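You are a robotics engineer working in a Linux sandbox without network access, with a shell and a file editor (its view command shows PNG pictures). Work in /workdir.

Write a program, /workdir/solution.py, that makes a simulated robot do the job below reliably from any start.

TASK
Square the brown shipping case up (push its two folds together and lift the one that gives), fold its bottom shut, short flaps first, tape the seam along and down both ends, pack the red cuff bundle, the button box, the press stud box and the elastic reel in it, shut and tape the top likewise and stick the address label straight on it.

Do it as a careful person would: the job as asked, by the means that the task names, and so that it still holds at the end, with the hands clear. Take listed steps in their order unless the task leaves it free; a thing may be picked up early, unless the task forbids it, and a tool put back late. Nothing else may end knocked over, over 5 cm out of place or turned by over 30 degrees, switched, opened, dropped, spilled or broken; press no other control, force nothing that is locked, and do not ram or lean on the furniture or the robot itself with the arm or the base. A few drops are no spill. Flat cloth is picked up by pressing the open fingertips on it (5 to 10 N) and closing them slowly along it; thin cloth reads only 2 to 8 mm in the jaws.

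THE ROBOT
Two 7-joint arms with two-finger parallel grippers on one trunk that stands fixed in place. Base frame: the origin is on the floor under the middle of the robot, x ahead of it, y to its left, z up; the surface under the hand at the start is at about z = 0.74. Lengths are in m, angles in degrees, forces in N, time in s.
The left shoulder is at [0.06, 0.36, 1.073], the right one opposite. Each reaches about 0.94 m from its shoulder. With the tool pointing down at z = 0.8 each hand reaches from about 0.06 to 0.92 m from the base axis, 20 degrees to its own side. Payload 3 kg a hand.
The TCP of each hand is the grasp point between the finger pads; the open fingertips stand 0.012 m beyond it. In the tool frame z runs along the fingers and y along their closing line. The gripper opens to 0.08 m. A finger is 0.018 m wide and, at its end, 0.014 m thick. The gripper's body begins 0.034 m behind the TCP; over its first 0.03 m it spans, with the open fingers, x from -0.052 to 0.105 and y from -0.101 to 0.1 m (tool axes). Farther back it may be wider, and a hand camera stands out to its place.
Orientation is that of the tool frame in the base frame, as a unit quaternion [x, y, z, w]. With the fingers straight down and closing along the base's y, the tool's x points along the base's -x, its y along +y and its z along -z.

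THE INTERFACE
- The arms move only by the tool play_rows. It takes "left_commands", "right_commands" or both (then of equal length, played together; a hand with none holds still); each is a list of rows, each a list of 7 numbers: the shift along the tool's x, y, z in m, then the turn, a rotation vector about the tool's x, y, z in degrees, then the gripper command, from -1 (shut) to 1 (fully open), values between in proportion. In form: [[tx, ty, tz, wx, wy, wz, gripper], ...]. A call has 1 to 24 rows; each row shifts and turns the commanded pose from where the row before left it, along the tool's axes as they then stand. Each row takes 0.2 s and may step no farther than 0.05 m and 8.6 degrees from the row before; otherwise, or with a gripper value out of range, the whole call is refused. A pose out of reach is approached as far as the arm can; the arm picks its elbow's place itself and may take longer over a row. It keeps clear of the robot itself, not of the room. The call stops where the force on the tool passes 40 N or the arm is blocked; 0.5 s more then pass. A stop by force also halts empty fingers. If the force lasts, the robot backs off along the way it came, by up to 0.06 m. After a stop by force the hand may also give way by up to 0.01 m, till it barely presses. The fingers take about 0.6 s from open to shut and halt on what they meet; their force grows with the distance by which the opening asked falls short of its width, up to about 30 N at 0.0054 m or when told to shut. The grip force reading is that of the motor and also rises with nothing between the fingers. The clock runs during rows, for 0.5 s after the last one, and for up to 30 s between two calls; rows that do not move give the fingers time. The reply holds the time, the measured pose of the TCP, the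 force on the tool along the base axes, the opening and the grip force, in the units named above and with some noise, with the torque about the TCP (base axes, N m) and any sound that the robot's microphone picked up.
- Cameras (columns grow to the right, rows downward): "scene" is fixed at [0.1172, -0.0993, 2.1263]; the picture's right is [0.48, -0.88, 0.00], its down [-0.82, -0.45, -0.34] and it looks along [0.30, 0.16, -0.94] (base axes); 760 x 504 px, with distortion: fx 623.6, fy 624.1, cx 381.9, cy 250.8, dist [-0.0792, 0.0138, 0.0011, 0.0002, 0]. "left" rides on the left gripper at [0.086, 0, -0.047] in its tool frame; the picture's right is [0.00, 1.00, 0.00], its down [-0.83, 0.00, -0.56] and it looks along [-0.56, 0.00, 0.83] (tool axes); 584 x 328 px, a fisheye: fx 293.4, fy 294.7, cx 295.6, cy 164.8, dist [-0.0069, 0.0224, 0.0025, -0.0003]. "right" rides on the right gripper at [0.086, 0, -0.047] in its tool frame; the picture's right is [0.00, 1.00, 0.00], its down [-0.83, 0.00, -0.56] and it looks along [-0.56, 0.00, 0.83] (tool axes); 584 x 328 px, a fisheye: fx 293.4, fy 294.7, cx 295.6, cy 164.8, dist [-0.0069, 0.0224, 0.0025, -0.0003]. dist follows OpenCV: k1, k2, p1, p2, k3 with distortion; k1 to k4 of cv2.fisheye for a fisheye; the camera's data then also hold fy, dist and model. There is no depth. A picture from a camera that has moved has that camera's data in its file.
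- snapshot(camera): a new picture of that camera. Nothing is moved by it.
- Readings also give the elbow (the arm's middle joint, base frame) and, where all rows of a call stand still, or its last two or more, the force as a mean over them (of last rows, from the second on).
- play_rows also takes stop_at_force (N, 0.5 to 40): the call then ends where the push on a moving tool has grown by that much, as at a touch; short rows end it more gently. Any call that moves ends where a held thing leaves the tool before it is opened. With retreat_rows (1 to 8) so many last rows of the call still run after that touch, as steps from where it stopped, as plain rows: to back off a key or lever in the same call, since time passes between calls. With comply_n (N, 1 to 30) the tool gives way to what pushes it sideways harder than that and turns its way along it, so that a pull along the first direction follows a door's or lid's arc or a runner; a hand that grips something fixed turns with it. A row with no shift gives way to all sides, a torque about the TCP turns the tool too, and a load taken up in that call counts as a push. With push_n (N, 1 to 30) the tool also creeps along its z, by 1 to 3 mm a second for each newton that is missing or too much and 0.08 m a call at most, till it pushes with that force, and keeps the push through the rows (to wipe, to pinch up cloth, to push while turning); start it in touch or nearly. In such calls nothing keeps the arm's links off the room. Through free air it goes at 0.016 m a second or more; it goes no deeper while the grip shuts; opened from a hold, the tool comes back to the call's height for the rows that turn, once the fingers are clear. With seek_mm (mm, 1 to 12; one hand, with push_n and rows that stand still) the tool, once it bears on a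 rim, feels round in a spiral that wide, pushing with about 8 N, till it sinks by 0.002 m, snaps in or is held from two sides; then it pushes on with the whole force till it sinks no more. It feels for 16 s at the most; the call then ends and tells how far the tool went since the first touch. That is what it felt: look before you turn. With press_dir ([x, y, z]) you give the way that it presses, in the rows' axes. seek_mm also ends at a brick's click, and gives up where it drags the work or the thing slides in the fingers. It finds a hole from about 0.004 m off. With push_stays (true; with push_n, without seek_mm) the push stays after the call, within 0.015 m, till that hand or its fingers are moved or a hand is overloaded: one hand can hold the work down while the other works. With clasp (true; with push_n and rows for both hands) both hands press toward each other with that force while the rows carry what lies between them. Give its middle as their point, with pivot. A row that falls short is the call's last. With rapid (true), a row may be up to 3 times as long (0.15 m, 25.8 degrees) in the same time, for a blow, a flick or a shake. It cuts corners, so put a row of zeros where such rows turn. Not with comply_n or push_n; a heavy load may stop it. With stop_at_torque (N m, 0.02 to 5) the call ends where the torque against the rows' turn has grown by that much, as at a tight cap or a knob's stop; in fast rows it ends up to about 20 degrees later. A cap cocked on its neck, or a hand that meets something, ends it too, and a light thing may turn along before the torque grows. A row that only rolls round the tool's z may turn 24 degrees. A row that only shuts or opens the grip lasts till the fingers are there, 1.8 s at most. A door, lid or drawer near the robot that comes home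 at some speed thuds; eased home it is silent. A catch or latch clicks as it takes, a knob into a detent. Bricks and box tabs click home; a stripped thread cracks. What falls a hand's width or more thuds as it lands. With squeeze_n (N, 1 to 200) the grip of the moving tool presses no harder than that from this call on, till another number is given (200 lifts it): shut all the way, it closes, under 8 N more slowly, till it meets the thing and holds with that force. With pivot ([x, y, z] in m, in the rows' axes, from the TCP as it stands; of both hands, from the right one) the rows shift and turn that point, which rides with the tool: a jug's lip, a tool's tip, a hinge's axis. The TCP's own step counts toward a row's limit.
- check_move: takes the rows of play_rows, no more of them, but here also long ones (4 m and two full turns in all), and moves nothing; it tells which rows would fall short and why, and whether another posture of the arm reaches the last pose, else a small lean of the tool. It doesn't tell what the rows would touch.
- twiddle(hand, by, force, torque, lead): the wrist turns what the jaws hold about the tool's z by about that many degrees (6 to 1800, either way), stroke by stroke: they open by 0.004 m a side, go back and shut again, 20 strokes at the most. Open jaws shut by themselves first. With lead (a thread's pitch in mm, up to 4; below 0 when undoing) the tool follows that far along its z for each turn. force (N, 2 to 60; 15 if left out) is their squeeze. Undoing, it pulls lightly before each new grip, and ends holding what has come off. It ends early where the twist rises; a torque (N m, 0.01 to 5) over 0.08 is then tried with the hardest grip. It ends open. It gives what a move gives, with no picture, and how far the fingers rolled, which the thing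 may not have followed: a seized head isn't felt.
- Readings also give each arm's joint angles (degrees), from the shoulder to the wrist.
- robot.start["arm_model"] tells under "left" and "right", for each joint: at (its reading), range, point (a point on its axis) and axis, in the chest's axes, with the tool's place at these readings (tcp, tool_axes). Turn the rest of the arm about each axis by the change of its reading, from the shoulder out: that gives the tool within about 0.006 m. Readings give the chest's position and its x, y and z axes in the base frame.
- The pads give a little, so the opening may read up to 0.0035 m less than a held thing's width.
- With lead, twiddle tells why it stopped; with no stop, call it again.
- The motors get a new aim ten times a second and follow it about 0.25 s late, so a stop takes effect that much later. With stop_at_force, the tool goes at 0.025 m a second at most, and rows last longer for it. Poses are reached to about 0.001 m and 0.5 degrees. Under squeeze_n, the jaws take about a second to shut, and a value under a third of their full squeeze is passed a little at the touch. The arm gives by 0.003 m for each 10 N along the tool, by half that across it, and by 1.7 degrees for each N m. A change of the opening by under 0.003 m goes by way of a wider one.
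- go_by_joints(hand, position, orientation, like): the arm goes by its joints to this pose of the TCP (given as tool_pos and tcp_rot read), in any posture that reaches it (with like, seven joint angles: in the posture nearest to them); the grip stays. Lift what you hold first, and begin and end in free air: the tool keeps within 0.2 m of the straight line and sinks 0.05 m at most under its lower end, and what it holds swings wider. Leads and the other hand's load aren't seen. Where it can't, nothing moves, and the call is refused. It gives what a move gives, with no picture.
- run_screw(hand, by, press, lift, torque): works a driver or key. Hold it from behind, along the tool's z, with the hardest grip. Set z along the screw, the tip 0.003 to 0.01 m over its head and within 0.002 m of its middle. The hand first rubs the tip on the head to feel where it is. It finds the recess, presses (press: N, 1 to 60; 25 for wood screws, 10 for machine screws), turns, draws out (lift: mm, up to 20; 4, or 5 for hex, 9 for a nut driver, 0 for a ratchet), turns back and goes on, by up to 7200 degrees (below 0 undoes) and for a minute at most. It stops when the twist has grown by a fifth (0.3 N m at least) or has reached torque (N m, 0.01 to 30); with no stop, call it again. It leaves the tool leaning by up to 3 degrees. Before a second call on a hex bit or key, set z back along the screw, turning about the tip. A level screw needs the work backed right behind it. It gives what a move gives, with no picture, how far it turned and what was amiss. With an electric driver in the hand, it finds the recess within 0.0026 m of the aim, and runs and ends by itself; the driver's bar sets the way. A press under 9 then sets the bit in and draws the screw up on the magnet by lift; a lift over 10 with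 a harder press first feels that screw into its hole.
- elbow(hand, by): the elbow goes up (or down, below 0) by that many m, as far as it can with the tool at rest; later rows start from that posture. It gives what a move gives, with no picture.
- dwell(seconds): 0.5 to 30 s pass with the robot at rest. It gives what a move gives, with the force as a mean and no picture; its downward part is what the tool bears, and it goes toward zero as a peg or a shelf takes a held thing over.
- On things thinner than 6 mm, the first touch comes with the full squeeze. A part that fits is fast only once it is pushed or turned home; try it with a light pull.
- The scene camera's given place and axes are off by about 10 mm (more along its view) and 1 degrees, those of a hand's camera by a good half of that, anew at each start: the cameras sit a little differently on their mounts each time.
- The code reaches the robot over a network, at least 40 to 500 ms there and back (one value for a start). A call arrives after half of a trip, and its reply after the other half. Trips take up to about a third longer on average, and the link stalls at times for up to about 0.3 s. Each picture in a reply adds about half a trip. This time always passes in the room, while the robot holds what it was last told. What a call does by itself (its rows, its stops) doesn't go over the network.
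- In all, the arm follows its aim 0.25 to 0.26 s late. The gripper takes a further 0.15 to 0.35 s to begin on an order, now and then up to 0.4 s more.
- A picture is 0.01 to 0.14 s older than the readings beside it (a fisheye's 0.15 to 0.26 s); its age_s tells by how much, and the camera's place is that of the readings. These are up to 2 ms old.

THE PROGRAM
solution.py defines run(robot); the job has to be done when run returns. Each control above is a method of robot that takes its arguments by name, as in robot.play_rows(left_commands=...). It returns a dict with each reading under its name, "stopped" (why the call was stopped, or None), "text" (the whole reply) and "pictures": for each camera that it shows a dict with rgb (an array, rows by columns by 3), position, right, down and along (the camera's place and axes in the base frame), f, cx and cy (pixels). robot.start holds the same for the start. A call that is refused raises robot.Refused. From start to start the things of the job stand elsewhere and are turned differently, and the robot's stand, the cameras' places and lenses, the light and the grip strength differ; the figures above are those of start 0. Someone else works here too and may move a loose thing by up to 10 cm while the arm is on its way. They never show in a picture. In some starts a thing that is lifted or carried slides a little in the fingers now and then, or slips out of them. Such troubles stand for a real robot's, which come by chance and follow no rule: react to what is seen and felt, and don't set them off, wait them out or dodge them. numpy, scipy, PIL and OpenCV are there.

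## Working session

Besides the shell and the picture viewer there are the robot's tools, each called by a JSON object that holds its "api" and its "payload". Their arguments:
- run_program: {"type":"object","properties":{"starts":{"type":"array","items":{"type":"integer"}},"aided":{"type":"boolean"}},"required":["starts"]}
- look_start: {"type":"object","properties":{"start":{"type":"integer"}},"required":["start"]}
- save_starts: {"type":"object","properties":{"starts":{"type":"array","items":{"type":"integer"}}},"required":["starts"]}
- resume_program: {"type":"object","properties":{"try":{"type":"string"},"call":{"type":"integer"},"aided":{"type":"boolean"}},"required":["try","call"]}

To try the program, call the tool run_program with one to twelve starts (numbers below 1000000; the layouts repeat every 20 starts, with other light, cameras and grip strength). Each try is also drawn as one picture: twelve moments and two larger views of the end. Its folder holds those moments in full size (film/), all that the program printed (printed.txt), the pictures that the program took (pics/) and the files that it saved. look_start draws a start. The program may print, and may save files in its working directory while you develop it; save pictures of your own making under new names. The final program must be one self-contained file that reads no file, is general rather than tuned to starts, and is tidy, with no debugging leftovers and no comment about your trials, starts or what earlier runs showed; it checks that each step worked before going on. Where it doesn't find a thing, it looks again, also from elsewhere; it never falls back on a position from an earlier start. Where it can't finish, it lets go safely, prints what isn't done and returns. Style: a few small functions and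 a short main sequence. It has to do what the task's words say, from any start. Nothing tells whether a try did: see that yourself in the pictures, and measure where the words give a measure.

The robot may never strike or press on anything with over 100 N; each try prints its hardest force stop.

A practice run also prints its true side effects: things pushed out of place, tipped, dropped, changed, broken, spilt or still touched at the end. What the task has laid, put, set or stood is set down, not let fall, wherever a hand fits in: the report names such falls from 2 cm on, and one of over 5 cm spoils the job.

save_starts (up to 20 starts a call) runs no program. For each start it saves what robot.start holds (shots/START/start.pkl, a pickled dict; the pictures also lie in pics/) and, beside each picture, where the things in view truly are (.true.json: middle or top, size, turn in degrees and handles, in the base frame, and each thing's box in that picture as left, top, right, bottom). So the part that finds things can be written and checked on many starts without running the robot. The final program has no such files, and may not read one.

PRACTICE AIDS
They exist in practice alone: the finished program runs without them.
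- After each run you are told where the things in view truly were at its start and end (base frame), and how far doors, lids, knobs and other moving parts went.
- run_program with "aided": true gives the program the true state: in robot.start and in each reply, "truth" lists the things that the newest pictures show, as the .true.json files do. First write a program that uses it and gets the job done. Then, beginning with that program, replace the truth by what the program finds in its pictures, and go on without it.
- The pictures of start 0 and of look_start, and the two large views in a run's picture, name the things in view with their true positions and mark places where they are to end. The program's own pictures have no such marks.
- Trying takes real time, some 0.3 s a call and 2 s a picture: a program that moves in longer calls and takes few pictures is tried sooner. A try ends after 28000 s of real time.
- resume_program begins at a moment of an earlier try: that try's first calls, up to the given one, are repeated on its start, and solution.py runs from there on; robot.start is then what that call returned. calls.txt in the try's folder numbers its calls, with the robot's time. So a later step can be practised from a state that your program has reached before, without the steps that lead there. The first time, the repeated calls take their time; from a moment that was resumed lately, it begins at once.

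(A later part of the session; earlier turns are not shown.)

```bash
cd /workdir && cat src/g_job.py src/z_dev.py
```

```text
# ---------------------------------------------------------------- squaring up

RIM = np.mgrid[-.11:.261:.037, -.125:.126:.05, .01:.02:.02].reshape(3, -1).T


def opening(flat):
    return joined(at_folds(flat, 0, -.012, .1), at_folds(flat, 0, -.012), at_folds(flat, 52, 0))


def flat_spot(bench, yaws, effort, moves):
    """Where the flat case should lie for moves(frame); it stays where it is if that will do."""
    flat, options = bench.place[FLAT], []
    for dx, dy, yaw in itertools.product(np.arange(-6, 7) * .02, np.arange(-10, 11) * .02, [yaw_of(flat), *yaws]):
        frame = spot(flat[0, 3] + dx, flat[1, 3] + dy, yaw)
        distance, angle = apart(frame, flat)
        if put(frame, brick((-.11, .11), (-.05, .05), (0,)))[:, 0].min() > bench.edge:
            options.append((frame, effort * ((distance + angle > 1e-3) + 5 * distance + angle / 100), moves(frame), put(frame, RIM)))
    frame, score = best(options, bench.obstacles())
    check(score > -18, 'there is no room to open the case')
    return frame


def slide_clear(bench):
    """Drags the flat case to where the hands can get at its folds."""
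    arms, flat, press = bench.arms, bench.place[FLAT], shift(.075, 0, .022) @ leaning(0)
    drag = flat_spot(bench, [], 5, lambda frame: [opening(frame)])[:3, 3] - flat[:3, 3]
    if np.linalg.norm(drag) > .01:
        arms.open('right', .08)
        arms.park('left')
        arms.swing({'right': [flat @ press]})
        arms.go('right', lifted(flat @ press, .12))
        flat = bench.confirm(FLAT, 'right')
        arms.go('right', lifted(flat @ press, .02))
        check(arms.go('right', lifted(flat @ press, -.008), stop_at_force=3), 'the flat case is not there')
        arms.go('right', *[arms.aim['right']] * 5, shift(drag) @ arms.aim['right'], step=.009, push_n=8)
        arms.trust('right')
        arms.by('right', .2 * UP)
        bench.place[FLAT] = refit(arms.look('right'), FLAT, shift(drag) @ flat)[0]


def open_case(bench):
    """Pushes the two folds together and lifts the right one; between the hands the case is slid to a handy spot."""
    arms = bench.arms
    slide_clear(bench)
    goal = flat_spot(bench, (-105, -90, -75), 1.5, lambda frame: [at_folds(frame, 42, 0), {'right': entering(frame, 20)}])
    arms.grip = dict.fromkeys(HANDS, -1.)
    arms.swing(joined(opening(bench.place[FLAT]), at_folds(goal, 52, 0)))
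    arms.move(at_folds(bench.place[FLAT], 0, -.012, .14))
    flat = bench.confirm(FLAT, *HANDS)
    arms.move(at_folds(flat, 2, -.012, .03))
    check(not arms.move(at_folds(flat, 2, -.012), stop_at_force=8), 'a fingertip came down on something')
    arms.go('left', *at_folds(flat, 2, 0)['left'], step=.004)
    check(arms.go('right', *at_folds(flat, 2, .02)['right'], step=.003, stop_at_force=4), 'the folds are not where I saw them')
    slack = (inv(flat) @ arms.aim['right'])[0, 3] - (inv(flat) @ at_folds(flat, 2, 0)['right'][0])[0, 3]

    def work(frames, steps, **options):
        arms.move(joined(*[at_folds(frame, angle, squeeze, 0, slack) for frame in frames for angle, squeeze in steps]), **options)
    work([flat], [(2, .01)], step=.003)
    work([flat], [(7, .01), (12, .008), (22, .004), (32, .002), (42, .001)], step=.006)
    work(blend(flat, goal, count(flat, goal, .007, 1.5)), [(42, .001)], step=.015)
    bench.place[FLAT] = goal
    work([goal], [(52, .0005)], step=.006)
    arms.wait(6)
    work([goal], [(42, 0), (32, 0), (22, -.001), (17, -.012)], step=.006)
    arms.move(at_folds(goal, 17, -.02, .17))
    x, tint = fit(arms.look(*HANDS), card, lambda x: case_solids(lying(spot(*x[:3]), x[3]), INVERTED, x[3], 0, 0),
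                  vec(*planar(goal), 20), (.004, .004, 2, 4))
    bench.place[FLAT], bench.skew = spot(*x[:3]), x[3]
    check(tint > .4 and bench.skew > 13, 'the case did not open')


def stand_case(bench):
    """Takes the opened case by a bottom flap and stands it up, bottom upward; the hand keeps holding it."""
    arms, flat, skew = bench.arms, bench.place[FLAT], bench.skew
    swept = np.vstack([case_solids(skewed(np.eye(4), a), INVERTED, a, 0, 0)[0] for a in (17, 60, 100, 136)])

    def moves(held):
        return [{'right': entering(flat, skew)[:2] + rolling(flat, skew, skewed(held, skew))[::3]},
                {'left': [lifted(squaring(held, 15, .03), .2), *[squaring(held, a) for a in (15, 60, 100, 136)]]}]
    bench.case = flat
    held = bench.spot_for(moves, (-105, -90, -75, -60), swept, stay=False, clasped=False)
    entry, way = entering(flat, skew), rolling(flat, skew, skewed(held, skew))
    arms.open('right', .05)
    arms.park('left')
    arms.swing({'right': entry + way})
    arms.go('right', *entry[:2])
    arms.go('right', *entry[2:], step=.01)
    check(.0015 < arms.jaws('right', 0) < .012, 'the fingers missed the flap')
    arms.go('right', *way[1:], step=.015, swivel=4)
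    check(arms.gap('right') > .0015, 'the case slipped from the fingers')
    check(arms.by('right', -.03 * UP, step=.004, stop_at_force=5), 'the case did not come to stand')
    arms.by('right', -.002 * UP)
    bench.case = skewed(held, skew)
    bench.sought.remove(FLAT)


def square_case(bench):
    """Bends the walls' creases well past square, since card springs back."""
    arms, held = bench.arms, bench.case @ inv(skewed(np.eye(4), bench.skew))
    if arms.grip['right'] > -1:
        arms.park('left')
        bench.pinch('right', bench.case @ pinching(INVERTED, bench.skew, -.04), [])
    way = [squaring(held, angle) for angle in np.linspace(bench.skew, 136, 14)]
    start = squaring(held, bench.skew, .02)
    outside = shift(-.07 * held[:3, 0]) @ start
    arms.open('left', 0)
    arms.swing({'left': [outside, start, *way]})
    arms.go('left', outside, start, step=.03)
    arms.go('left', *way, step=.01)
    arms.wait(5)
    arms.go('left', *[squaring(held, angle) for angle in (120, 100, 85, 70)], step=.01)
    arms.by('left', -.06 * held[:3, 0] + .15 * UP)
    arms.by('right', .012 * UP, step=.004, still=5)
    arms.by('right', -.03 * UP, step=.004, stop_at_force=3)
    bench.case, bench.skew = skewed(held, 88), 88
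    bench.unpinch('right')
    bench.find_case()
    check(abs(bench.skew - 90) < 15, 'the case is not square')


# ---------------------------------------------------------------- flaps

FOLDS = {SHORT: (143, 83, 30), LONG: (92, 40, 20)}


def make_room_for_flaps(bench):
    top = bench.top
    parts = [(pair, sparse(way)) for pair in (LONG, SHORT) for way in (fold_way(top, pair, -75, *FOLDS[pair][:2]), spread_way(top, pair, 0, -115))]

    def moves(frame):
        stow = [{'left': [lifted(frame @ stowing(item), .17), frame @ stowing(item)]} for item in ITEMS if top == UPRIGHT]
        return [joined(viewing(frame, pair, top), paired(frame, pair, way)) for pair, way in parts] + stow
    bench.settle(moves, range(-90, 90, 15), np.vstack(case_solids(np.eye(4), top, 90, -110, -115)))


def spread(bench, pair, angle, seconds):
    """Bends two opposite flaps outward."""
    arms, top = bench.arms, bench.top
    arms.grip = dict.fromkeys(HANDS, -1.)
    bench.find_case(pair, lambda frame: paired(frame, pair, sparse(spread_way(top, pair, 0, angle))))
    over, down, out, back = (paired(bench.case, pair, part) for part in spread_way(top, pair, bench.flaps[pair], angle))
    arms.move(over)
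    arms.move(down, step=.015)
    arms.move(out, step=.008)
    arms.wait(seconds)
    arms.move(back, step=.015)
    bench.flaps[pair] = .56 * angle


def fold(bench, pair):
    """Folds two opposite flaps in and holds them so that their creases set; the short ones go well past level."""
    arms, top, (last, rest, seconds) = bench.arms, bench.top, FOLDS[pair]

    def way():
        return fold_way(top, pair, min(bench.flaps[pair] - 10, -12), last, rest)
    arms.grip = dict.fromkeys(HANDS, -1. if pair == SHORT else 1.)
    bench.find_case(pair, lambda frame: paired(frame, pair, sparse(way())))
    down, up, inward, back = (paired(bench.case, pair, part) for part in way())
    arms.move(down, step=.03)
    arms.move(up, step=.007)
    check(not arms.move(inward, step=.005, stop_at_force=24), 'the flaps jam')
    arms.wait(seconds)
    arms.move(back, step=.01)
    bench.flaps[pair] = rest


def turn_over(bench):
    arms = bench.arms

    def roll(frame, way, off=0):
        return joined(flipping(frame, way, [0], .088, off), flipping(frame, way, range(0, 181, 10), .18, off),
                      flipping(frame, way, [180], .105, off))

    def moves(frame, way):
        ends = flipping(frame, way, [0], .088, .03), flipping(frame, way, range(0, 181, 30), .18, 0), flipping(frame, way, [180], .09, .03)
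        return [joined(viewing(frame, LONG, bench.top), *ends)]
    load = np.vstack(bench.outline(np.eye(4)))
    way = 1
    bench.settle(lambda frame: moves(frame, way), range(-45, 46, 15), load)
    bench.find_case(LONG, lambda frame: moves(frame, way)[0])
    case = bench.case
    bench.clasp(flipping(case, way, [0], .2, .03), flipping(case, way, [0], .088, .018), flipping(case, way, [0], .088, -.0055))
    arms.move(roll(case, way, -.0055), step=.015, swivel=5)
    arms.move(flipping(case, way, [180], .0905, -.0055), step=.003)
    bench.top, bench.flaps = UPRIGHT, {SHORT: 0, LONG: 0}
    arms.move(flipping(case, way, [180], .0905, .02), step=.005)
    arms.move(flipping(case, way, [180], .3, .06))


# ---------------------------------------------------------------- taping

def tape(bench):
    """Fetches the gun, tapes the seam along and down both ends, and puts the gun back."""
    arms, top = bench.arms, bench.top

    def carry(frame):
        grip = bench.place[GUN] @ GUN_ROLLER @ gun_grip()
        high = lifted(grip, top + .27)
        return [grip, high, *[frame @ T @ gun_grip() for T in taping(top)], high]

    def moves(frame):
        (ahead, rim), way = (frame @ T for T in holding(top)), carry(frame)
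        return [{'right': way[1:]}, {'left': [ahead, ahead, rim, rim, rim], 'right': [way[k] for k in (3, 4, 5, 6, 7)]}]
    bench.settle(moves, range(-195, -89, 15), np.vstack(bench.outline(np.eye(4))))
    bench.find_case()
    arms.park('left')
    arms.open('right', .052)
    arms.swing({'right': carry(bench.case)})
    arms.go('right', lifted(carry(bench.case)[0], .2))
    bench.confirm(GUN, 'right')
    arms.go('right', lifted(carry(bench.case)[0], .08))
    bench.confirm(GUN, 'right')
    grip, high, entry, ready, *_, leave, _ = carry(bench.case)
    arms.go('right', lifted(grip, .025))
    arms.go('right', grip, step=.005)
    check(abs(arms.jaws('right', 0) - .022) < .003, 'the fingers missed the handle of the tape gun')
    try:
        arms.by('right', .03 * UP, step=.005)
        arms.go('right', high, step=.03)
        arms.go('right', entry, ready, step=.03, swivel=5)
        run = Taping(bench)
        run.first_end()
        run.seam()
        run.last_end()
    finally:
        arms.rise('left')
        if arms.gap('right') > .01:
            arms.go('right', lifted(arms.aim['right'], max(0, high[2, 3] - arms.aim['right'][2, 3])), high, lifted(grip, .02), step=.035, swivel=6)
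            arms.go('right', lifted(grip, -.004), step=.004, stop_at_force=3)
            arms.jaws('right', .052)
            arms.by('right', .1 * UP)
    bench.flaps = {SHORT: 90, LONG: 90}


class Taping:
    """The gun's run over the case, while the left hand holds that down. Tape is heard ripping off the roll wherever
    the roller presses it on. The roller would hook on the case's edges, so it passes them in the air."""

    def __init__(self, bench):
        self.arms, self.case, self.top = bench.arms, bench.case, bench.top
        self.ahead, self.rim = (self.case @ T for T in holding(self.top))

    def grip(self, *place, twist=0):
        return self.case @ gun_on(self.top, *place) @ gun_grip(twist)

    def roll(self, *places, twist=0, step=.005):
        """Takes the gun through these places; gives what was heard."""
        self.arms.heard = []
        self.arms.go('right', *[self.grip(*place, twist=twist) for place in places], step=step, swivel=2.5)
        return self.arms.heard

    def land(self, place, direction, force):
        """Presses the roller on; gives how far off the surface it then ought to be."""
        went, felt = self.arms.press('right', self.grip(*place, .001), direction, force, .014)
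        check(felt > 3, 'the roller did not meet the case')
        return .001 - went

    def hold(self, pose):
        self.arms.go('left', lifted(pose, .06 if pose is self.ahead else .015))
        check(self.arms.press('left', lifted(pose, -.003 * (pose is self.ahead)), -UP, 20, .012)[1] > 10, 'the case is not under my hand')

    def first_end(self):
        """The hand twists the handle in its jaws, which press the roller on like a spring."""
        self.arms.open('left', .08)
        self.arms.swing({'left': [self.ahead, self.rim]})
        self.hold(self.ahead)
        low, twists = (0, FIRST_LEAN, -TAIL, -.002), (0, 1.5, 3, 5, 8, 12, 17, 22, 27)
        twist = next((t for t in twists if 'rip' in self.roll(low, twist=t)), None)
        check(twist is not None, 'the tape did not start')
        self.roll(low, twist=twist + 1)
        self.roll((0, FIRST_LEAN, -.01, -.002), twist=twist + 4)
        self.roll((0, FIRST_LEAN, -.01, .004))

    def seam(self):
        self.roll(*[(slope, TOP_LEAN, 0, .007) for slope in (20, 55)], (90, TOP_LEAN, -.1, .006), step=.008)
        off = self.land((90, TOP_LEAN, -.1), -UP, 8)
        heard = self.roll((90, TOP_LEAN, -.04, off))
        self.arms.by('left', .03 * UP, step=.008)
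        self.arms.go('left', shift(.03 * self.case[:3, 0] - .1 * self.case[:3, 1]) @ lifted(self.ahead, .05), lifted(self.rim, .06))
        self.hold(self.rim)
        heard = heard + self.roll((90, TOP_LEAN, .102, off))
        check(heard.count('rip') > 4, 'the tape did not run along the seam')
        self.roll((90, TOP_LEAN, .104, off + .009))

    def last_end(self):
        """Rolls down the wall, then tips the gun till its blade cuts the tape."""
        self.roll(*[(slope, np.interp(slope, [95, 180], [20, LAST_LEAN]), 0, .008) for slope in (95, 115, 135, 160, 180)],
                  (180, LAST_LEAN, .015, .007), step=.009)
        off = self.land((180, LAST_LEAN, .015), -self.case[:3, 0], 5.5)
        down = 'rip' in self.roll((180, LAST_LEAN, TAIL + .005, off))
        self.roll((180, 50, TAIL + .005, off + .001), step=.009)
        cut = any('snap' in self.roll((180, lean, TAIL + .005, off), step=.009) for lean in (45, 42, 39, CUT_LEAN, CUT_LEAN - 4))
        self.roll((180, CUT_LEAN + 5, TAIL, .025), step=.009)
        self.arms.go('right', self.case @ taping(self.top)[-1] @ gun_grip(), step=.03, swivel=5)
        check(down and cut, 'the tape did not go down the end')


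# ---------------------------------------------------------------- packing and labelling

def pack(bench, item):
    arms, (width, *_) = bench.arms, ITEMS[item]
    drop = bench.case @ stowing(item)

    def way(yaw):
        grip = bench.place[item] @ turn(UP, yaw) @ picking(item)
        return [lifted(grip, .2), grip, lifted(grip, .2), lifted(drop, .17), drop]
    yaws = range(0, 360, 30 if item is REEL else 180)
    yaw = best([(yaw, 0, [{'left': way(yaw)[:2]}], NOTHING) for yaw in yaws], [])[0]
    arms.open('left', width + .016)
    arms.swing({'left': way(yaw)[:2]})
    arms.go('left', lifted(way(yaw)[1], .08))
    bench.confirm(item, 'left')
    _, grip, high, over, _ = way(yaw)
    arms.go('left', lifted(grip, .035))
    check(not arms.go('left', grip, step=.006, stop_at_force=5), 'the fingers came down on something')
    check(abs(arms.jaws('left', 0) - width) < .005, f'the fingers missed the {item.name}')
    arms.go('left', high, step=.025)
    arms.swing({'left': [over, drop]})
    arms.go('left', lifted(drop, .03), step=.025)
    arms.go('left', lifted(drop, -.006), step=.004, stop_at_force=3)
    arms.jaws('left', width + .007)
    bench.sought.remove(item)
    del bench.place[item]
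    arms.by('left', .17 * UP, step=.025)


def label(bench):
    """The right hand lays the label on one top flap; the left presses it on while the right lets go."""
    arms = bench.arms

    def target(frame):
        return frame @ shift(0, .037 * side, UPRIGHT)

    def fetch(frame):
        nip = bench.place[LABEL] @ nipping(-.057, .075, 40, roll)
        out = bench.place[LABEL] @ nipping(-.077, .09, 40, roll)
        return [nip @ shift(0, 0, -.05), nip, out, lifted(out, .17), *[target(frame) @ T for T in laying(roll)]]

    def moves(frame):
        return [{'right': fetch(frame)[3:]}, {'left': [lifted(target(frame) @ on_top(.03, 0, 45), up) for up in (.2, 0)]}]
    side, roll = 1, -90
    bench.settle(moves, range(15, 136, 15), np.vstack(bench.outline(np.eye(4))))
    bench.find_case()
    arms.park('left')
    arms.open('right', .03)
    arms.swing({'right': fetch(bench.case)})
    arms.go('right', fetch(bench.case)[0])
    bench.confirm(LABEL, 'right')
    before, nip, out, high, over, *lay = fetch(bench.case)
    arms.go('right', before, nip, step=.008)
    arms.jaws('right', 0)
    arms.go('right', out, step=.004)
    arms.go('right', high, step=.015)
    arms.go('right', over, step=.025, swivel=5)
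    arms.go('right', *lay, step=.006, swivel=3)
    place = target(bench.case)
    arms.open('left', .03)
    arms.swing({'left': [place @ on_top(.03, 0, 45)]})
    for x in (.038, .002, -.038):
        arms.go('left', place @ on_top(x, .03, 45))
        arms.press('left', place @ on_top(x, .001, 45), -UP, 9, .009)
        if x == .002:
            arms.jaws('right', .008)
            arms.by('right', -.04 * place[:3, 0], step=.004)
            arms.by('right', -.08 * place[:3, 0] + .1 * UP)
        arms.by('left', .03 * UP, step=.01)
    arms.rise(*HANDS)


# ---------------------------------------------------------------- the job

def steps():
    shut = [('fold the short flaps', fold, SHORT), ('fold the long flaps', fold, LONG), ('tape the seam', tape)]
    return [('find the things', Bench.survey), ('open the case', open_case), ('stand the case up', stand_case), ('square the case', square_case),
            ('move the case', make_room_for_flaps), ('spread the long flaps', spread, LONG, -105, 1), *shut,
            ('turn the case over', turn_over), ('move the case', make_room_for_flaps),
            ('spread the long flaps', spread, LONG, -118, 15), ('spread the short flaps', spread, SHORT, -112, 2),
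            ('park', lambda bench: (bench.find_case(), bench.arms.park('right'))),
            *[('pack the ' + item.name, pack, item) for item in ITEMS], *shut, ('stick the label on', label)]


# ---------------------------------------------------------------- development only
import builtins, pickle, sys, time, traceback, base64
np.set_printoptions(precision=4, suppress=True, linewidth=170)
TRUTH = {}
def log(*a):
    for name in ('log.txt', 'trace.txt'):
        with open(name, 'a') as f: builtins.print(*a, file=f)
class Spy:
    def __init__(s, robot, n=0):
        s.r, s.start, s.Refused, s.n = robot, robot.start, robot.Refused, n; s.keep(robot.start)
    def keep(s, rep):
        s.last = rep if 't' in rep else s.last
        for t in rep.get('truth') or []: TRUTH[t['name']] = t
        return rep
    def __getattr__(s, name):
        def call(**kw):
            s.n += 1
            try: rep = s.keep(getattr(s.r, name)(**kw))
            except s.Refused as e:
                log('  REFUSED', s.n, name, e, kw.get('hand'), np.round(kw.get('position', 0), 2), np.round(kw.get('like', 0)), s.last.get(kw.get('hand', 'left') + '_joint angles')); raise
            f = sys._getframe(1); where = []
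            while f and f.f_code.co_name != 'run':
                if f.f_code.co_name not in ('move', 'go', 'by', 'look', '<listcomp>', '<dictcomp>', 'spy_find', 'spy_confirm', 'attempt'): where.append(f'{f.f_code.co_name}:{f.f_lineno}')
                f = f.f_back
            if name != 'snapshot':
                with open('joints.pkl', 'ab') as o: pickle.dump((s.n, name, kw, {k: v for k, v in rep.items() if k not in ('pictures', 'truth')}), o)
            extra = [l[:150] for l in rep['text'].split('\n') if (':' not in l[:22] and 'allow a turn' not in l) or l.startswith('heard')]
            with open('trace.txt', 'a') as o:
                if name == 'snapshot':
                    builtins.print(s.n, 'snap', kw['camera'], where[:1], state(rep.get('truth')), file=o)
                else:
                    hs = [h for h in HANDS if h + '_commands' in kw or kw.get('hand') == h or name == 'dwell']
                    builtins.print(s.n, f"{rep['t']:.0f}s", '<'.join(where[:2]), *[f"{h[0]} {np.round(rep[h + '_tool_pos'], 3)} F{np.array(rep[h + '_force'])} T{np.linalg.norm(rep[h + '_ft_torque']):.2f} g{rep[h + '_finger_gap']} m{np.min([np.array(rep[h + '_joint angles']) - np.degrees(LIMITS[:, 0]), np.degrees(LIMITS[:, 1]) - rep[h + '_joint angles']]):.0f}" for h in hs], *extra, file=o)
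            if PEEK and name != 'snapshot':
                T = {}
                for c in PEEK: s.n += 1; T.update({t['name']: t for t in s.r.snapshot(camera=c).get('truth') or []})
                with open('trace.txt', 'a') as o: builtins.print('      peek', state(T.values()), [t['centre'] for n, t in T.items() if n.endswith('back wall')], file=o)
            return rep
        return call
def state(truth):
    s = ''
    for t in truth or []:
        n = t['name']
        if n == 'brown shipping case' or n == 'address label' and t['tilt'] + abs(t['centre'][2] - .815) > .002: s += f" {n[-5:]} {t['centre']} {t['yaw']} {t['tilt']};"
        elif 'now' in t and (abs(t['now']) > 1.5 and 'wall' not in n or 'wall' in n and 'w=' not in s): s += ' ' + ''.join(w[0] if w not in ('back', 'bottom') else w[:2] for w in n.split()[3:]) + f"={t['now']:g}"
    return s
SEEN = []
def spy_look(self, *hands, look=Arms.look):
    TRUTH.clear(); views = look(self, *hands); SEEN[:] = views; return views
Arms.look = spy_look
def true_case():
    W = {n.split()[3]: t for n, t in TRUTH.items() if n.endswith('wall')}; c = TRUTH.get('brown shipping case')
    if c: W['front'] = c
    for a, b in (('front', 'back'), ('left', 'right')):
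        if a in W and b in W: return (np.array(W[a]['centre']) + W[b]['centre']) / 2, c['yaw'] if c else None
    return None, None
def spy_find(self, pair=None, ways=None, find=Bench.find_case):
    before = (self.case, self.top, self.skew, dict(self.flaps))
    try: find(self, pair, ways)
    finally:
        P, yaw = true_case(); err = '' if P is None else f"err {put(inv(self.case), P)[:2] * -1000} " + ('' if yaw is None else f'{(yaw_of(self.case) - yaw + 90) % 180 - 90:.1f}')
        log('  case', planar(self.case), f'skew {self.skew:.0f} flaps {self.flaps[SHORT]:.0f} {self.flaps[LONG]:.0f} moved {apart(before[0], self.case)[0] * 1000:.0f}', err, '|', state(TRUTH.values()).split(';')[-1])
        with open('cases.pkl', 'ab') as f: pickle.dump((before, [(v.hand, v.gap, v.pose, cv2.imencode('.png', v.rgb)[1], v.focal, v.centre, v.lens) for v in SEEN], self.arms.tables, dict(TRUTH)), f)
Bench.find_case = spy_find
def spy_refit(views, thing, frame, refit=refit):
    new, tint = refit(views, thing, frame)
    if len(views) < 3: log(f'  refit {thing.name} tint {tint:.2f}', planar(inv(frame) @ new))
    return new, tint
refit = spy_refit
def spy_best(options, obstacles, best=best):
    t = time.process_time(); w, s = best(options, obstacles); log(f'  best of {len(options)}:', planar(w) if isinstance(w, np.ndarray) else w, f'{s:.0f} cpu {time.process_time() - t:.0f}'); return w, s
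best = spy_best
def dump(bench, k, n):
    a = bench.arms; S = dict(k=k, n=n, place={t.name: T for t, T in bench.place.items()}, sought=[t.name for t in bench.sought],
        bench={key: v for key, v in vars(bench).items() if key not in ('arms', 'place', 'sought')}, arms={key: v for key, v in vars(a).items() if key not in ('robot', 'now')})
    with open('states.pkl', 'ab') as f: pickle.dump(S, f)
def restore(bench, S):
    N = {t.name: t for t in bench.sought}; bench.place = {N[n]: T for n, T in S['place'].items()}; bench.sought = [N[n] for n in S['sought']]
    vars(bench).update(S['bench']); vars(bench.arms).update(S['arms'])
def inspect(bench):
    a = bench.arms; a.park('left')
    for side in (0, 180):
        T = bench.case @ turn(UP, side) @ shift(.135, 0, bench.top + .17) @ leaning(0)
        try: a.swing({'right': [T]}); a.go('right', T); log('  end view', a.robot.n + 2); a.look('right')
        except Trouble as e: log('  no end view', e)
    a.rise('right')
def spy_roll(self, *places, roll=Taping.roll, **kw):
    h = roll(self, *places, **kw); log('    roll', np.round(places[-1], 3), kw.get('twist', ''), h, 'call', self.arms.robot.n); return h
Taping.roll = spy_roll
def spy_measure(self, views, measure=Bench.measure):
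    return measure(self, views)
def spy_edges(*a, f=fit_edges):
    x, w = f(*a); log('    edges', np.round(x[3:]), f'{w:.2f}'); return x, w
fit_edges = spy_edges
RESUME, LAST, PEEK = None, 99, []
def run(robot):
    S = pickle.loads(base64.b64decode(RESUME)) if RESUME else dict(k=0, n=0)
    robot = Spy(robot, S['n']); bench = Bench(Arms(robot))
    if RESUME: restore(bench, S)
    for k, (name, step, *args) in list(enumerate(steps()))[S['k']:LAST]:
        dump(bench, k, robot.n); log(f"#{k} {name} (call {robot.n}, t {robot.last['t']:.0f})")
        try:
            try: step(bench, *args)
            except Trouble as e:
                if step is not tape or 'tape did' not in str(e): raise
                log('TAPE TROUBLE', e); bench.flaps = {SHORT: 90, LONG: 90}
            if step is tape: inspect(bench)
        except (Trouble, robot.Refused) as e: log('TROUBLE', e, 'call', robot.n, [f'{f.name}:{f.lineno}' for f in traceback.extract_tb(e.__traceback__)][1:]); break
        except Exception as e: log(traceback.format_exc()); break
    dump(bench, k + 1, robot.n); log('end', robot.n, robot.last['t'], 'grip', robot.last['left_grip_force'], robot.last['right_grip_force'])
    robot.snapshot(camera='scene')
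```

```bash
cd /workdir && for s in 42 47 58 40; do echo "== $s"; grep -n -E "^#[3-7]|case \[|edges|TROUBLE" runs/048_start$s/log.txt | cut -c1-220 | head -30; done
```

```text
== 42
10:#3 square the case (call 58, t 121)
11:    edges [98.  2.  0. -8. -1.] 0.49
12:  case [   0.5063   -0.0067 -101.875 ] skew 98 flaps 1 -4 moved 15 err [-0.1386  1.794 ] 0.1 |  babof=-8.1 lw=98.2
13:#4 move the case (call 75, t 163)
16:#5 spread the long flaps (call 83, t 184)
17:    edges [88.  1. -2.  0. -7.] 0.46
18:  case [ 0.5829 -0.0047 44.5   ] skew 88 flaps -1 -3 moved 12 err [ 3.0275 -2.5369] -0.5 |  babof=-8.1 baw=92.6
19:#6 fold the short flaps (call 94, t 206)
20:    edges [ 88.   1.   1. -58. -56.] 0.49
21:  case [ 0.5755 -0.002  43.875 ] skew 88 flaps 1 -57 moved 8 err [1.4139 0.0278] -1.1 |  babof=-56.2 fbof=-57.7 lw=87.3
22:#7 fold the long flaps (call 106, t 262)
23:    edges [ 88.  83.  82. -57. -53.] 0.59
24:  case [ 0.5764 -0.003  44.625 ] skew 88 flaps 83 -55 moved 1 err [ 0.6765 -2.0727] -0.4 |  babof=-56.1 fbof=-57.6 lbof=82.7 rbof=82.9 baw=91.5
25:TROUBLE the flaps jam call 115 ['fold:1147', 'check:21']
== 47
10:#3 square the case (call 58, t 121)
11:    edges [99. -1.  0. -7. -0.] 0.55
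12:  case [   0.5907   -0.2115 -103.5   ] skew 99 flaps -0 -4 moved 10 err [-2.0125 -0.2553] -0.5 |  babof=-7.6 rw=98.3
13:#4 move the case (call 75, t 162)
16:#5 spread the long flaps (call 83, t 184)
17:    edges [85.  0. -2. -5. -2.] 0.48
18:  case [  0.6109  -0.1784 -44.375 ] skew 85 flaps -1 -3 moved 22 err [2.0113 2.0553] 0.6 |  babof=-7.6 lw=85.8
19:#6 fold the short flaps (call 94, t 207)
23:    edges [ 87.  -0.   1. -58. -57.] 0.44
24:  case [  0.5959  -0.1863 -44.375 ] skew 87 flaps 1 -57 moved 17 err [-2.297   0.1135] -0.4 |  babof=-55.7 fbof=-57.9 lw=85.6
25:#7 fold the long flaps (call 110, t 266)
26:    edges [ 90.  83.  82. -56. -59.] 0.65
27:  case [  0.5958  -0.186  -44.125 ] skew 90 flaps 83 -57 moved 0 err [-0.8308  0.5873] -0.1 |  fbof=-57.8 babof=-55.6 lbof=83 rbof=83 baw=90.6
28:TROUBLE the flaps jam call 119 ['fold:1147', 'check:21']
== 58
10:#3 square the case (call 58, t 114)
11:    edges [97. -0.  2. -9. -1.] 0.54
12:  case [  0.5558  -0.2117 -99.    ] skew 97 flaps 1 -5 moved 17 err [0.1147 0.3691] -0.0 |  babof=-8.9 lw=96.6
13:#4 move the case (call 75, t 153)
16:#5 spread the long flaps (call 83, t 174)
17:    edges [86. -2. -0. -6.  0.] 0.50
18:  case [  0.602   -0.1285 -45.125 ] skew 86 flaps -1 -3 moved 14 err [0.3528 0.3543] -0.1 |  babof=-9 baw=93.6
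19:#6 fold the short flaps (call 94, t 197)
20:    edges [ 88.  -1.   1. -55. -58.] 0.49
21:  case [  0.5939  -0.133  -45.375 ] skew 88 flaps 0 -56 moved 9 err [-0.4344 -1.1519] 0.6 |  babof=-54.8 fbof=-57.2 lw=87.2
22:#7 fold the long flaps (call 106, t 250)
23:    edges [ 90.  86.  80. -55. -56.] 0.65
24:  case [  0.5936  -0.1329 -45.375 ] skew 90 flaps 83 -55 moved 0 err [ 0.3201 -1.6331] 0.6 |  fbof=-57.1 babof=-54.7 lbof=81.8 rbof=85.1 baw=89.9
25:TROUBLE the flaps jam call 115 ['fold:1147', 'check:21']
== 40
10:#3 square the case (call 57, t 115)
11:    edges [89. -2.  1. -1.  1.] 0.55
12:  case [   0.5475   -0.0688 -104.75  ] skew 89 flaps -0 0 moved 9 err [-0.5621 -0.6298] 0.2 |  rw=89.2
13:#4 move the case (call 74, t 155)
16:#5 spread the long flaps (call 82, t 178)
17:    edges [86. -3.  0.  1.  0.] 0.53
18:  case [  0.5889  -0.0452 -45.125 ] skew 86 flaps -1 0 moved 5 err [-0.2656  0.1762] -0.1 |  baw=94.2
19:#6 fold the short flaps (call 93, t 199)
20:    edges [ 87.  -2.   0. -57. -57.] 0.51
21:  case [  0.5884  -0.0476 -45.    ] skew 87 flaps -1 -57 moved 2 err [-0.3536 -0.4419] 0.0 |  babof=-56.5 fbof=-56.4 rw=86.1
22:#7 fold the long flaps (call 105, t 253)
23:    edges [ 90.  84.  85. -55. -57.] 0.66
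24:  case [  0.5899  -0.0468 -45.5   ] skew 90 flaps 85 -56 moved 2 err [0.4796 0.7555] 0.5 |  fbof=-56.3 babof=-56.3 lbof=83.5 rbof=83.7 baw=90
27:    edges [89. 85. 86. 46. 45.] 0.55
28:  case [  0.5901  -0.0468 -44.75  ] skew 89 flaps 86 46 moved 0 err [ 1.0159 -0.137 ] 0.2 |  fbof=45.9 babof=46.4 lbof=86.7 rbof=86.8 baw=90.2
29:    edges [89. 83. 90. 45. 45.] 0.63
30:  case [   0.6265    0.0381 -179.875 ] skew 89 flaps 87 45 moved 1 err [-0.9981  0.8772] 0.1 |  fbof=44.9 babof=45.4 lbof=87 rbof=87.1 baw=90.6
54:TAPE TROUBLE the tape did not go down the end
59:    edges [90. 90. 90. 90. 90.] 0.45
60:  case [   0.6271    0.0374 -179.5   ] skew 90 flaps 90 90 moved 1 err [-1.0526  1.1342] 0.5 |  babof=90.2 fbof=90.2 rbof=89.9 lbof=89.9 baw=90.5
61:    edges [90. 90. 90. 90. 90.] 0.44
62:  case [ 0.5431 -0.0807  0.25  ] skew 90 flaps 90 90 moved 3 err [-0.8802 -1.1837] 0.2 |  babof=90.2 fbof=90.2 rbof=89.9 lbof=89.9 baw=90.5
67:    edges [90.  2. -2.  1.  0.] 0.54
68:  case [ 0.5481  0.0407 45.125 ] skew 90 flaps -0 0 moved 2 err [2.3424 0.0391] 0.1 |  baw=90.5 fbof=90.1 babof=90
70:    edges [ 90.  -1.   2. -65. -62.] 0.46
71:  case [ 0.5511  0.0324 44.5   ] skew 90 flaps 0 -63 moved 9 err [-1.7193 -0.5012] -0.5 |  batf=-68.1 ftf=-71.4 lw=89.5 rbof=89.7 lbof=89.7
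73:    edges [ 91. -61. -61. -70. -72.] 0.56
74:  case [ 0.5485  0.0296 44.    ] skew 91 flaps -61 -71 moved 4 err [-1.6745 -0.2944] 0.0 |  batf=-67.7 ftf=-71.1 ltf=-61.7 rtf=-62.7 baw=90.5 rbof=89.7 lbof=89.7
81:TROUBLE the button box has moved call 302 ['pack:1298', 'confirm:874', 'check:21']
```

```bash
cd /workdir && for s in 42 40; do echo "== $s"; awk '/^#3/,/^#8/' runs/048_start$s/trace.txt | cut -c1-230 | grep -v "swing\|by_joints" | head -80; done
```

```text
== 42
#3 square the case (call 58, t 121)
60 128s square_case:1094 l [0.646 0.23  0.9  ] F[0.  0.5 0. ] T0.02 g0.0001 m66
61 133s square_case:1095 l [0.502 0.156 0.9  ] F[2.4 1.3 0.1] T0.01 g0.0001 m39
62 137s square_case:1095 l [0.492 0.047 0.9  ] F[0.2 3.8 0.1] T0.08 g0.0001 m32
63 143s wait:487<square_case:1096 l [0.492 0.047 0.9  ] F[-0.2  2.9  0.7] T0.08 g0.0001 m32 r [0.594 0.022 0.983] F[-0.4 -2.5  1. ] T0.26 g0.0033 m74
64 147s square_case:1097 l [0.52  0.182 0.901] F[0.1 0.5 0.1] T0.07 g0.0001 m42
65 148s square_case:1098 l [0.536 0.242 1.047] F[-0.2  0.8  0.2] T0.02 g0.0001 m46
66 151s square_case:1099 r [0.594 0.023 0.995] F[ 0.7  0.  -0.6] T0.07 g0.0033 m75
67 153s square_case:1100 r [0.594 0.023 0.98 ] F[ 0.5 -0.3  0.9] T0.11 g0.003 m74 stopped in row 6 (right hand): the force on the tool changed by as much as was asked; the commanded pose now lies on the row's line, as far along as
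68 155s jaws:483<unpinch:982 r [0.594 0.023 0.98 ] F[-0.1 -0.8  0.1] T0.04 g0.0303 m74
69 156s unpinch:983<square_case:1102 r [0.594 0.025 1.06 ] F[-0.6 -0.7  0.3] T0.05 g0.0303 m78
73 163s spy_look:1416<find_case:887 l [0.511 0.111 1.154] F[-0.3  0.2 -0.8] T0.03 g0.0001 m58 r [ 0.511 -0.097  1.153] F[-0.9 -0.1  0.8] T0.06 g0.0303 m59
74 snap left ['spy_look:1416']   case [0.428, -0.002, 0.866] -102.0 90; babof=-8.1 lw=98.2
75 snap right ['spy_look:1416']   case [0.428, -0.002, 0.866] -102.0 90; babof=-8.1 lw=98.2
    edges [98.  2.  0. -8. -1.] 0.49
  case [   0.5063   -0.0067 -101.875 ] skew 98 flaps 1 -4 moved 15 err [-0.1386  1.794 ] 0.1 |  babof=-8.1 lw=98.2
#4 move the case (call 75, t 163)
  best of 692: [ 0.59    0.0046 45.    ] 10 cpu 3
  best of 16: ('right', 180, 180, 180) 15 cpu 0
78 173s pinch:976<carry_by_flap:967 r [ 0.431 -0.001  1.02 ] F[ 0.7 -0.3 -0.7] T0.05 g0.05 m45
79 174s pinch:977<carry_by_flap:967 r [ 0.429 -0.001  0.971] F[0.2 0.4 0.2] T0.07 g0.05 m42
80 177s jaws:483<pinch:978 r [ 0.429 -0.001  0.971] F[-0.8 -0.3 -0.3] T0.07 g0.0031 m42
81 180s carry_by_flap:968<settle:928 r [0.528 0.052 0.971] F[ 0.8  0.2 -1.5] T0.04 g0.0031 m66
82 183s jaws:483<unpinch:982 r [0.528 0.052 0.971] F[-0.1 -0.3  1.6] T0.03 g0.0298 m66
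83 184s unpinch:983<carry_by_flap:970 r [0.53  0.052 1.051] F[ 0.2  0.  -0.6] T0.05 g0.0298 m71
#5 spread the long flaps (call 83, t 184)
87 193s spy_look:1416<find_case:887 l [0.516 0.078 1.154] F[ 0.3 -0.9  0. ] T0.04 g0.0001 m62 r [ 0.664 -0.069  1.154] F[-0.4  0.4 -0.6] T0.03 g0.0 m72
88 snap left ['spy_look:1416']   case [0.527, 0.052, 0.866] -135.0 90; babof=-8.1 baw=92.6
89 snap right ['spy_look:1416']   case [0.527, 0.052, 0.866] -135.0 90; babof=-8.1 baw=92.6
    edges [88.  1. -2.  0. -7.] 0.46
  case [ 0.5829 -0.0047 44.5   ] skew 88 flaps -1 -3 moved 12 err [ 3.0275 -2.5369] -0.5 |  babof=-8.1 baw=92.6
90 196s spread:1128 l [0.547 0.037 1.034] F[-0.3  0.3  0.3] T0.03 g0.0001 m46 r [ 0.623 -0.045  1.033] F[1.1 0.6 0. ] T0.03 g0.0 m77
91 197s spread:1129 l [0.543 0.037 0.988] F[ 0.5 -0.9 -0.1] T0.04 g0.0001 m43 r [ 0.622 -0.045  0.989] F[-0.1  0.1  1.2] T0.02 g0.0 m74
92 202s spread:1130 l [0.487 0.094 0.917] F[ 1.2 -3.1  4.4] T0.03 g0.0001 m26 r [ 0.679 -0.102  0.917] F[0.8 1.4 4. ] T0.01 g0.0 m63
93 203s wait:487<spread:1131 l [0.487 0.094 0.917] F[ 0.7 -2.1  4.2] T0.04 g0.0001 m26 r [ 0.678 -0.103  0.917] F[0.1 1.  3.1] T0.04 g0.0 m63
94 206s spread:1132 l [0.503 0.075 1.017] F[ 0.2 -0.4  0.9] T0.02 g0.0001 m34 r [ 0.661 -0.085  1.019] F[ 0.1  0.8 -0.3] T0.05 g0.0 m72
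#6 fold the short flaps (call 94, t 206)
98 215s spy_look:1416<find_case:887 l [0.658 0.068 1.154] F[ 0.   0.  -0.7] T0.06 g0.0001 m74 r [ 0.509 -0.078  1.154] F[ 0.3 -0.1 -0.6] T0.04 g0.0 m61
99 snap left ['spy_look:1416']   case [0.523, 0.054, 0.866] -135.0 90; babof=-56.2 fbof=-57.7 lw=87.3
100 snap right ['spy_look:1416']   case [0.523, 0.054, 0.866] -135.0 90; babof=-56.2 fbof=-57.7 lw=87.3
    edges [ 88.   1.   1. -58. -56.] 0.49
  case [ 0.5755 -0.002  43.875 ] skew 88 flaps 1 -57 moved 8 err [1.4139 0.0278] -1.1 |  babof=-56.2 fbof=-57.7 lw=87.3
101 219s fold:1145 l [0.687 0.104 0.984] F[ 0.2 -0.1  0. ] T0.03 g0.0001 m72 r [ 0.466 -0.106  0.983] F[0.1 0.9 0.7] T0.02 g0.0 m36
102 221s fold:1146 l [0.664 0.082 0.985] F[-0.3 -0.1  0.2] T0.05 g0.0001 m74 r [ 0.486 -0.088  0.985] F[0.6 0.  0.1] T0.03 g0.0 m41
103 226s fold:1147 l [0.634 0.053 0.912] F[-2.1 -2.6  3.8] T0.05 g0.0001 m65 r [ 0.517 -0.059  0.913] F[3.3 4.1 3.5] T0.04 g0.0 m31
104 227s fold:1147 l [0.637 0.057 0.907] F[-3.2 -3.4  3.1] T0.06 g0.0001 m64 r [ 0.513 -0.062  0.907] F[1.5 1.2 4.5] T0.02 g0.0 m30
105 258s wait:487<fold:1148 l [0.638 0.057 0.907] F[-1.9 -2.4  2.9] T0.06 g0.0001 m64 r [ 0.512 -0.063  0.907] F[2.  2.2 2.4] T0.05 g0.0 m30
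106 262s fold:1149 l [0.644 0.064 0.993] F[ 0.2 -0.2 -0.4] T0.03 g0.0001 m70 r [ 0.507 -0.068  0.994] F[ 0.2 -0.5  0.6] T0.03 g0.0 m30
#7 fold the long flaps (call 106, t 262)
110 272s spy_look:1416<find_case:887 l [0.503 0.074 1.154] F[-0.8 -0.1  0.6] T0.04 g0.08 m60 r [ 0.647 -0.077  1.153] F[ 0.2  0.3 -0.6] T0.01 g0.0798 m78
111 snap left ['spy_look:1416']   case [0.522, 0.054, 0.866] -135.0 90; babof=-56.1 fbof=-57.6 rbof=82.9 lbof=82.7 baw=91.5
112 snap right ['spy_look:1416']   case [0.522, 0.054, 0.866] -135.0 90; babof=-56.1 fbof=-57.6 rbof=82.9 lbof=82.7 baw=91.5
    edges [ 88.  83.  82. -57. -53.] 0.59
  case [ 0.5764 -0.003  44.625 ] skew 88 flaps 83 -55 moved 1 err [ 0.6765 -2.0727] -0.4 |  babof=-56.1 fbof=-57.6 lbof=82.7 rbof=82.9 baw=91.5
113 276s fold:1145 l [0.46  0.117 0.944] F[-0.7  0.2  0.2] T0.03 g0.08 m22 r [ 0.7   -0.12   0.945] F[ 0.5 -0.5  0.2] T0.02 g0.0798 m64
114 280s fold:1146 l [0.514 0.06  0.987] F[-1.2  1.5  0.4] T0.06 g0.08 m49 r [ 0.638 -0.066  0.987] F[ 2.3 -0.3  1. ] T0.01 g0.0798 m73
115 283s fold:1147 l [0.533 0.042 0.981] F[-2.8  1.4  1.6] T0.04 g0.0799 m39 r [ 0.622 -0.05   0.981] F[ 1.4 -1.4  2.2] T0.09 g0.0798 m74 stopped in row 9 (left hand): the force on the tool changed by as much as was asked; the com
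TROUBLE the flaps jam call 115 ['fold:1147', 'check:21']
end 115 283.1 grip 0.1 0.1
116 snap scene []   case [0.523, 0.051, 0.866] -136.0 90; babof=25.8 fbof=26.5 baw=90.1 lbof=83.8 rbof=83.6
== 40
#3 square the case (call 57, t 115)
59 121s square_case:1094 l [0.686 0.143 0.899] F[ 0.   0.1 -0.3] T0.04 g0.0 m60
60 126s square_case:1095 l [0.539 0.072 0.901] F[0.7 1.2 0.4] T0.03 g0.0 m48
61 130s square_case:1095 l [ 0.528 -0.037  0.9  ] F[-0.6  6.4  2.3] T0.11 g0.0 m28
62 136s wait:487<square_case:1096 l [ 0.528 -0.038  0.9  ] F[-0.8  5.4  2.9] T0.08 g0.0 m28 r [ 0.63  -0.063  0.982] F[ 0.  -4.7  4.2] T0.30 g0.0033 m70
63 140s square_case:1097 l [0.557 0.096 0.9  ] F[ 0.3 -0.5 -0.5] T0.04 g0.0 m50
64 142s square_case:1098 l [0.571 0.154 1.05 ] F[-0.2 -1.  -0.2] T0.04 g0.0 m52
65 144s square_case:1099 r [ 0.63  -0.063  0.992] F[-0.9  0.4 -0.8] T0.07 g0.0033 m72
66 145s square_case:1100 r [ 0.63  -0.062  0.982] F[-0.1 -0.3  0. ] T0.03 g0.0033 m71 stopped in row 5 (right hand): the force on the tool changed by as much as was asked; the commanded pose now lies on the row's line, as far alon
67 148s jaws:483<unpinch:982 r [ 0.63  -0.061  0.982] F[-0.3  0.4 -1. ] T0.02 g0.0302 m71
68 149s unpinch:983<square_case:1102 r [ 0.628 -0.063  1.061] F[ 0.2  0.5 -1. ] T0.05 g0.0302 m76
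72 155s spy_look:1416<find_case:887 l [0.546 0.026 1.153] F[-0.4  0.2  0.4] T0.04 g0.0 m74 r [ 0.547 -0.182  1.153] F[-0.6  0.  -0.1] T0.04 g0.0302 m59
73 snap left ['spy_look:1416']   case [0.474, -0.049, 0.866] -105.0 90; rw=89.2
74 snap right ['spy_look:1416']   case [0.474, -0.049, 0.866] -105.0 90; rw=89.2
    edges [89. -2.  1. -1.  1.] 0.55
  case [   0.5475   -0.0688 -104.75  ] skew 89 flaps -0 0 moved 9 err [-0.5621 -0.6298] 0.2 |  rw=89.2
#4 move the case (call 74, t 155)
  best of 692: [  0.586   -0.0406 -45.    ] 10 cpu 3
  best of 16: ('right', 180, 180, 0) 14 cpu 0
77 166s pinch:976<carry_by_flap:967 r [ 0.474 -0.047  1.02 ] F[0.3 0.1 1. ] T0.02 g0.0503 m46
78 167s pinch:977<carry_by_flap:967 r [ 0.474 -0.048  0.971] F[ 0.2 -0.2 -0.4] T0.04 g0.0503 m43
79 170s jaws:483<pinch:978 r [ 0.474 -0.048  0.971] F[ 0.6  0.4 -0.1] T0.06 g0.0034 m43
80 174s carry_by_flap:968<settle:928 r [ 0.531 -0.094  0.972] F[ 0.1 -0.4  0.2] T0.13 g0.0034 m47
81 176s jaws:483<unpinch:982 r [ 0.531 -0.094  0.971] F[-0.5  0.1 -0.3] T0.02 g0.0301 m47
82 178s unpinch:983<carry_by_flap:970 r [ 0.531 -0.094  1.051] F[-0.3 -0.7 -0.2] T0.02 g0.0301 m52
#5 spread the long flaps (call 82, t 178)
86 186s spy_look:1416<find_case:887 l [0.657 0.034 1.153] F[0.2 0.5 1.5] T0.02 g0.0 m68 r [ 0.512 -0.114  1.153] F[-0.9 -0.3 -0.2] T0.04 g0.0002 m58
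87 snap left ['spy_look:1416']   case [0.531, -0.096, 0.866] -45.0 90; baw=94.2
88 snap right ['spy_look:1416']   case [0.531, -0.096, 0.866] -45.0 90; baw=94.2
    edges [86. -3.  0.  1.  0.] 0.53
  case [  0.5889  -0.0452 -45.125 ] skew 86 flaps -1 0 moved 5 err [-0.2656  0.1762] -0.1 |  baw=94.2
89 189s spread:1128 l [ 0.626 -0.01   1.03 ] F[-0.6 -0.4  0.4] T0.03 g0.0 m71 r [ 0.549 -0.084  1.033] F[ 1.  -0.4 -0.2] T0.04 g0.0002 m42
90 190s spread:1129 l [ 0.626 -0.008  0.985] F[-0.3  0.5 -0.8] T0.06 g0.0 m69 r [ 0.55  -0.084  0.986] F[-0.5 -0.5  0.1] T0.03 g0.0002 m39
91 194s spread:1130 l [0.687 0.051 0.917] F[-1.5 -1.2  4.1] T0.03 g0.0 m58 r [ 0.492 -0.142  0.918] F[0.3 1.2 4. ] T0.05 g0.0002 m23
92 196s wait:487<spread:1131 l [0.687 0.051 0.917] F[-1.3 -1.2  3.7] T0.08 g0.0 m58 r [ 0.492 -0.142  0.918] F[0.  1.3 3.5] T0.02 g0.0002 m23
93 199s spread:1132 l [0.668 0.033 1.017] F[-0.1  0.2  0.4] T0.02 g0.0 m66 r [ 0.51  -0.123  1.019] F[0.4 1.2 0.2] T0.03 g0.0002 m31
#6 fold the short flaps (call 93, t 199)
97 207s spy_look:1416<find_case:887 l [0.516 0.028 1.154] F[0.5 0.7 0.2] T0.03 g0.0 m68 r [ 0.662 -0.119  1.153] F[ 0.5 -0.7  0.3] T0.03 g0.0002 m79
98 snap left ['spy_look:1416']   case [0.531, -0.098, 0.866] -45.0 90; babof=-56.5 fbof=-56.4 rw=86.1
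99 snap right ['spy_look:1416']   case [0.531, -0.098, 0.866] -45.0 90; babof=-56.5 fbof=-56.4 rw=86.1
    edges [ 87.  -2.   0. -57. -57.] 0.51
  case [  0.5884  -0.0476 -45.    ] skew 87 flaps -1 -57 moved 2 err [-0.3536 -0.4419] 0.0 |  babof=-56.5 fbof=-56.4 rw=86.1
100 210s fold:1145 l [0.484 0.06  0.984] F[-0.4 -0.4  0.4] T0.07 g0.0 m44 r [ 0.693 -0.154  0.983] F[0.1 1.1 0.3] T0.08 g0.0002 m74
101 212s fold:1146 l [0.501 0.039 0.985] F[ 0.7  0.4 -0.6] T0.04 g0.0 m50 r [ 0.675 -0.134  0.985] F[ 0.3 -0.8 -0.3] T0.04 g0.0002 m74
102 218s fold:1147 l [0.531 0.01  0.913] F[ 3.1 -3.   4.2] T0.03 g0.0 m27 r [ 0.646 -0.104  0.912] F[-4.   3.3  3.3] T0.05 g0.0002 m66
103 219s fold:1147 l [0.527 0.014 0.908] F[ 2.7 -3.4  3.7] T0.08 g0.0 m26 r [ 0.649 -0.108  0.906] F[-2.7  2.8  3. ] T0.05 g0.0002 m65
104 249s wait:487<fold:1148 l [0.527 0.014 0.906] F[ 1.8 -1.9  2.6] T0.06 g0.0 m26 r [ 0.65  -0.109  0.906] F[-2.5  2.1  3.2] T0.08 g0.0002 m65
105 253s fold:1149 l [0.522 0.019 0.994] F[-0.6  0.7 -1.2] T0.04 g0.0 m38 r [ 0.655 -0.114  0.994] F[-0.6 -0.1  0.2] T0.05 g0.0002 m71
#7 fold the long flaps (call 105, t 253)
109 262s spy_look:1416<find_case:887 l [0.655 0.03  1.153] F[ 0.7 -0.3 -0.3] T0.01 g0.08 m69 r [ 0.515 -0.121  1.153] F[-0.5  0.4 -0.3] T0.04 g0.0798 m58
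110 snap left ['spy_look:1416']   case [0.534, -0.101, 0.866] -46.0 90; fbof=-56.3 babof=-56.3 lbof=83.5 rbof=83.7 baw=90
111 snap right ['spy_look:1416']   case [0.534, -0.101, 0.866] -46.0 90; fbof=-56.3 babof=-56.3 lbof=83.5 rbof=83.7 baw=90
    edges [ 90.  84.  85. -55. -57.] 0.66
  case [  0.5899  -0.0468 -45.5   ] skew 90 flaps 85 -56 moved 2 err [0.4796 0.7555] 0.5 |  fbof=-56.3 babof=-56.3 lbof=83.5 rbof=83.7 baw=90
112 266s fold:1145 l [0.708 0.07  0.944] F[ 0.  -1.1  0.6] T0.09 g0.08 m59 r [ 0.471 -0.164  0.942] F[ 0.5  0.2 -0.1] T0.06 g0.0798 m20
113 270s fold:1146 l [0.652 0.015 0.989] F[1.3 1.4 1.2] T0.04 g0.08 m71 r [ 0.527 -0.108  0.989] F[-1.5 -1.6 -0.3] T0.04 g0.0798 m46
114 275s fold:1147 l [ 0.617 -0.021  0.936] F[-4.5 -0.4  8.2] T0.12 g0.0801 m62 r [ 0.562 -0.074  0.936] F[3.1 2.5 6.2] T0.17 g0.0798 m34
115 296s wait:487<fold:1148 l [ 0.618 -0.021  0.934] F[-3.  -1.5  7.2] T0.10 g0.0801 m61 r [ 0.562 -0.074  0.935] F[1.4 2.7 5.3] T0.13 g0.0798 m34
116 299s fold:1149 l [0.65  0.013 1.032] F[0.2 0.4 0.2] T0.02 g0.08 m70 r [ 0.53  -0.106  1.032] F[-0.3  0.  -1.2] T0.04 g0.0798 m39
#8 tape the seam (call 116, t 299)
```

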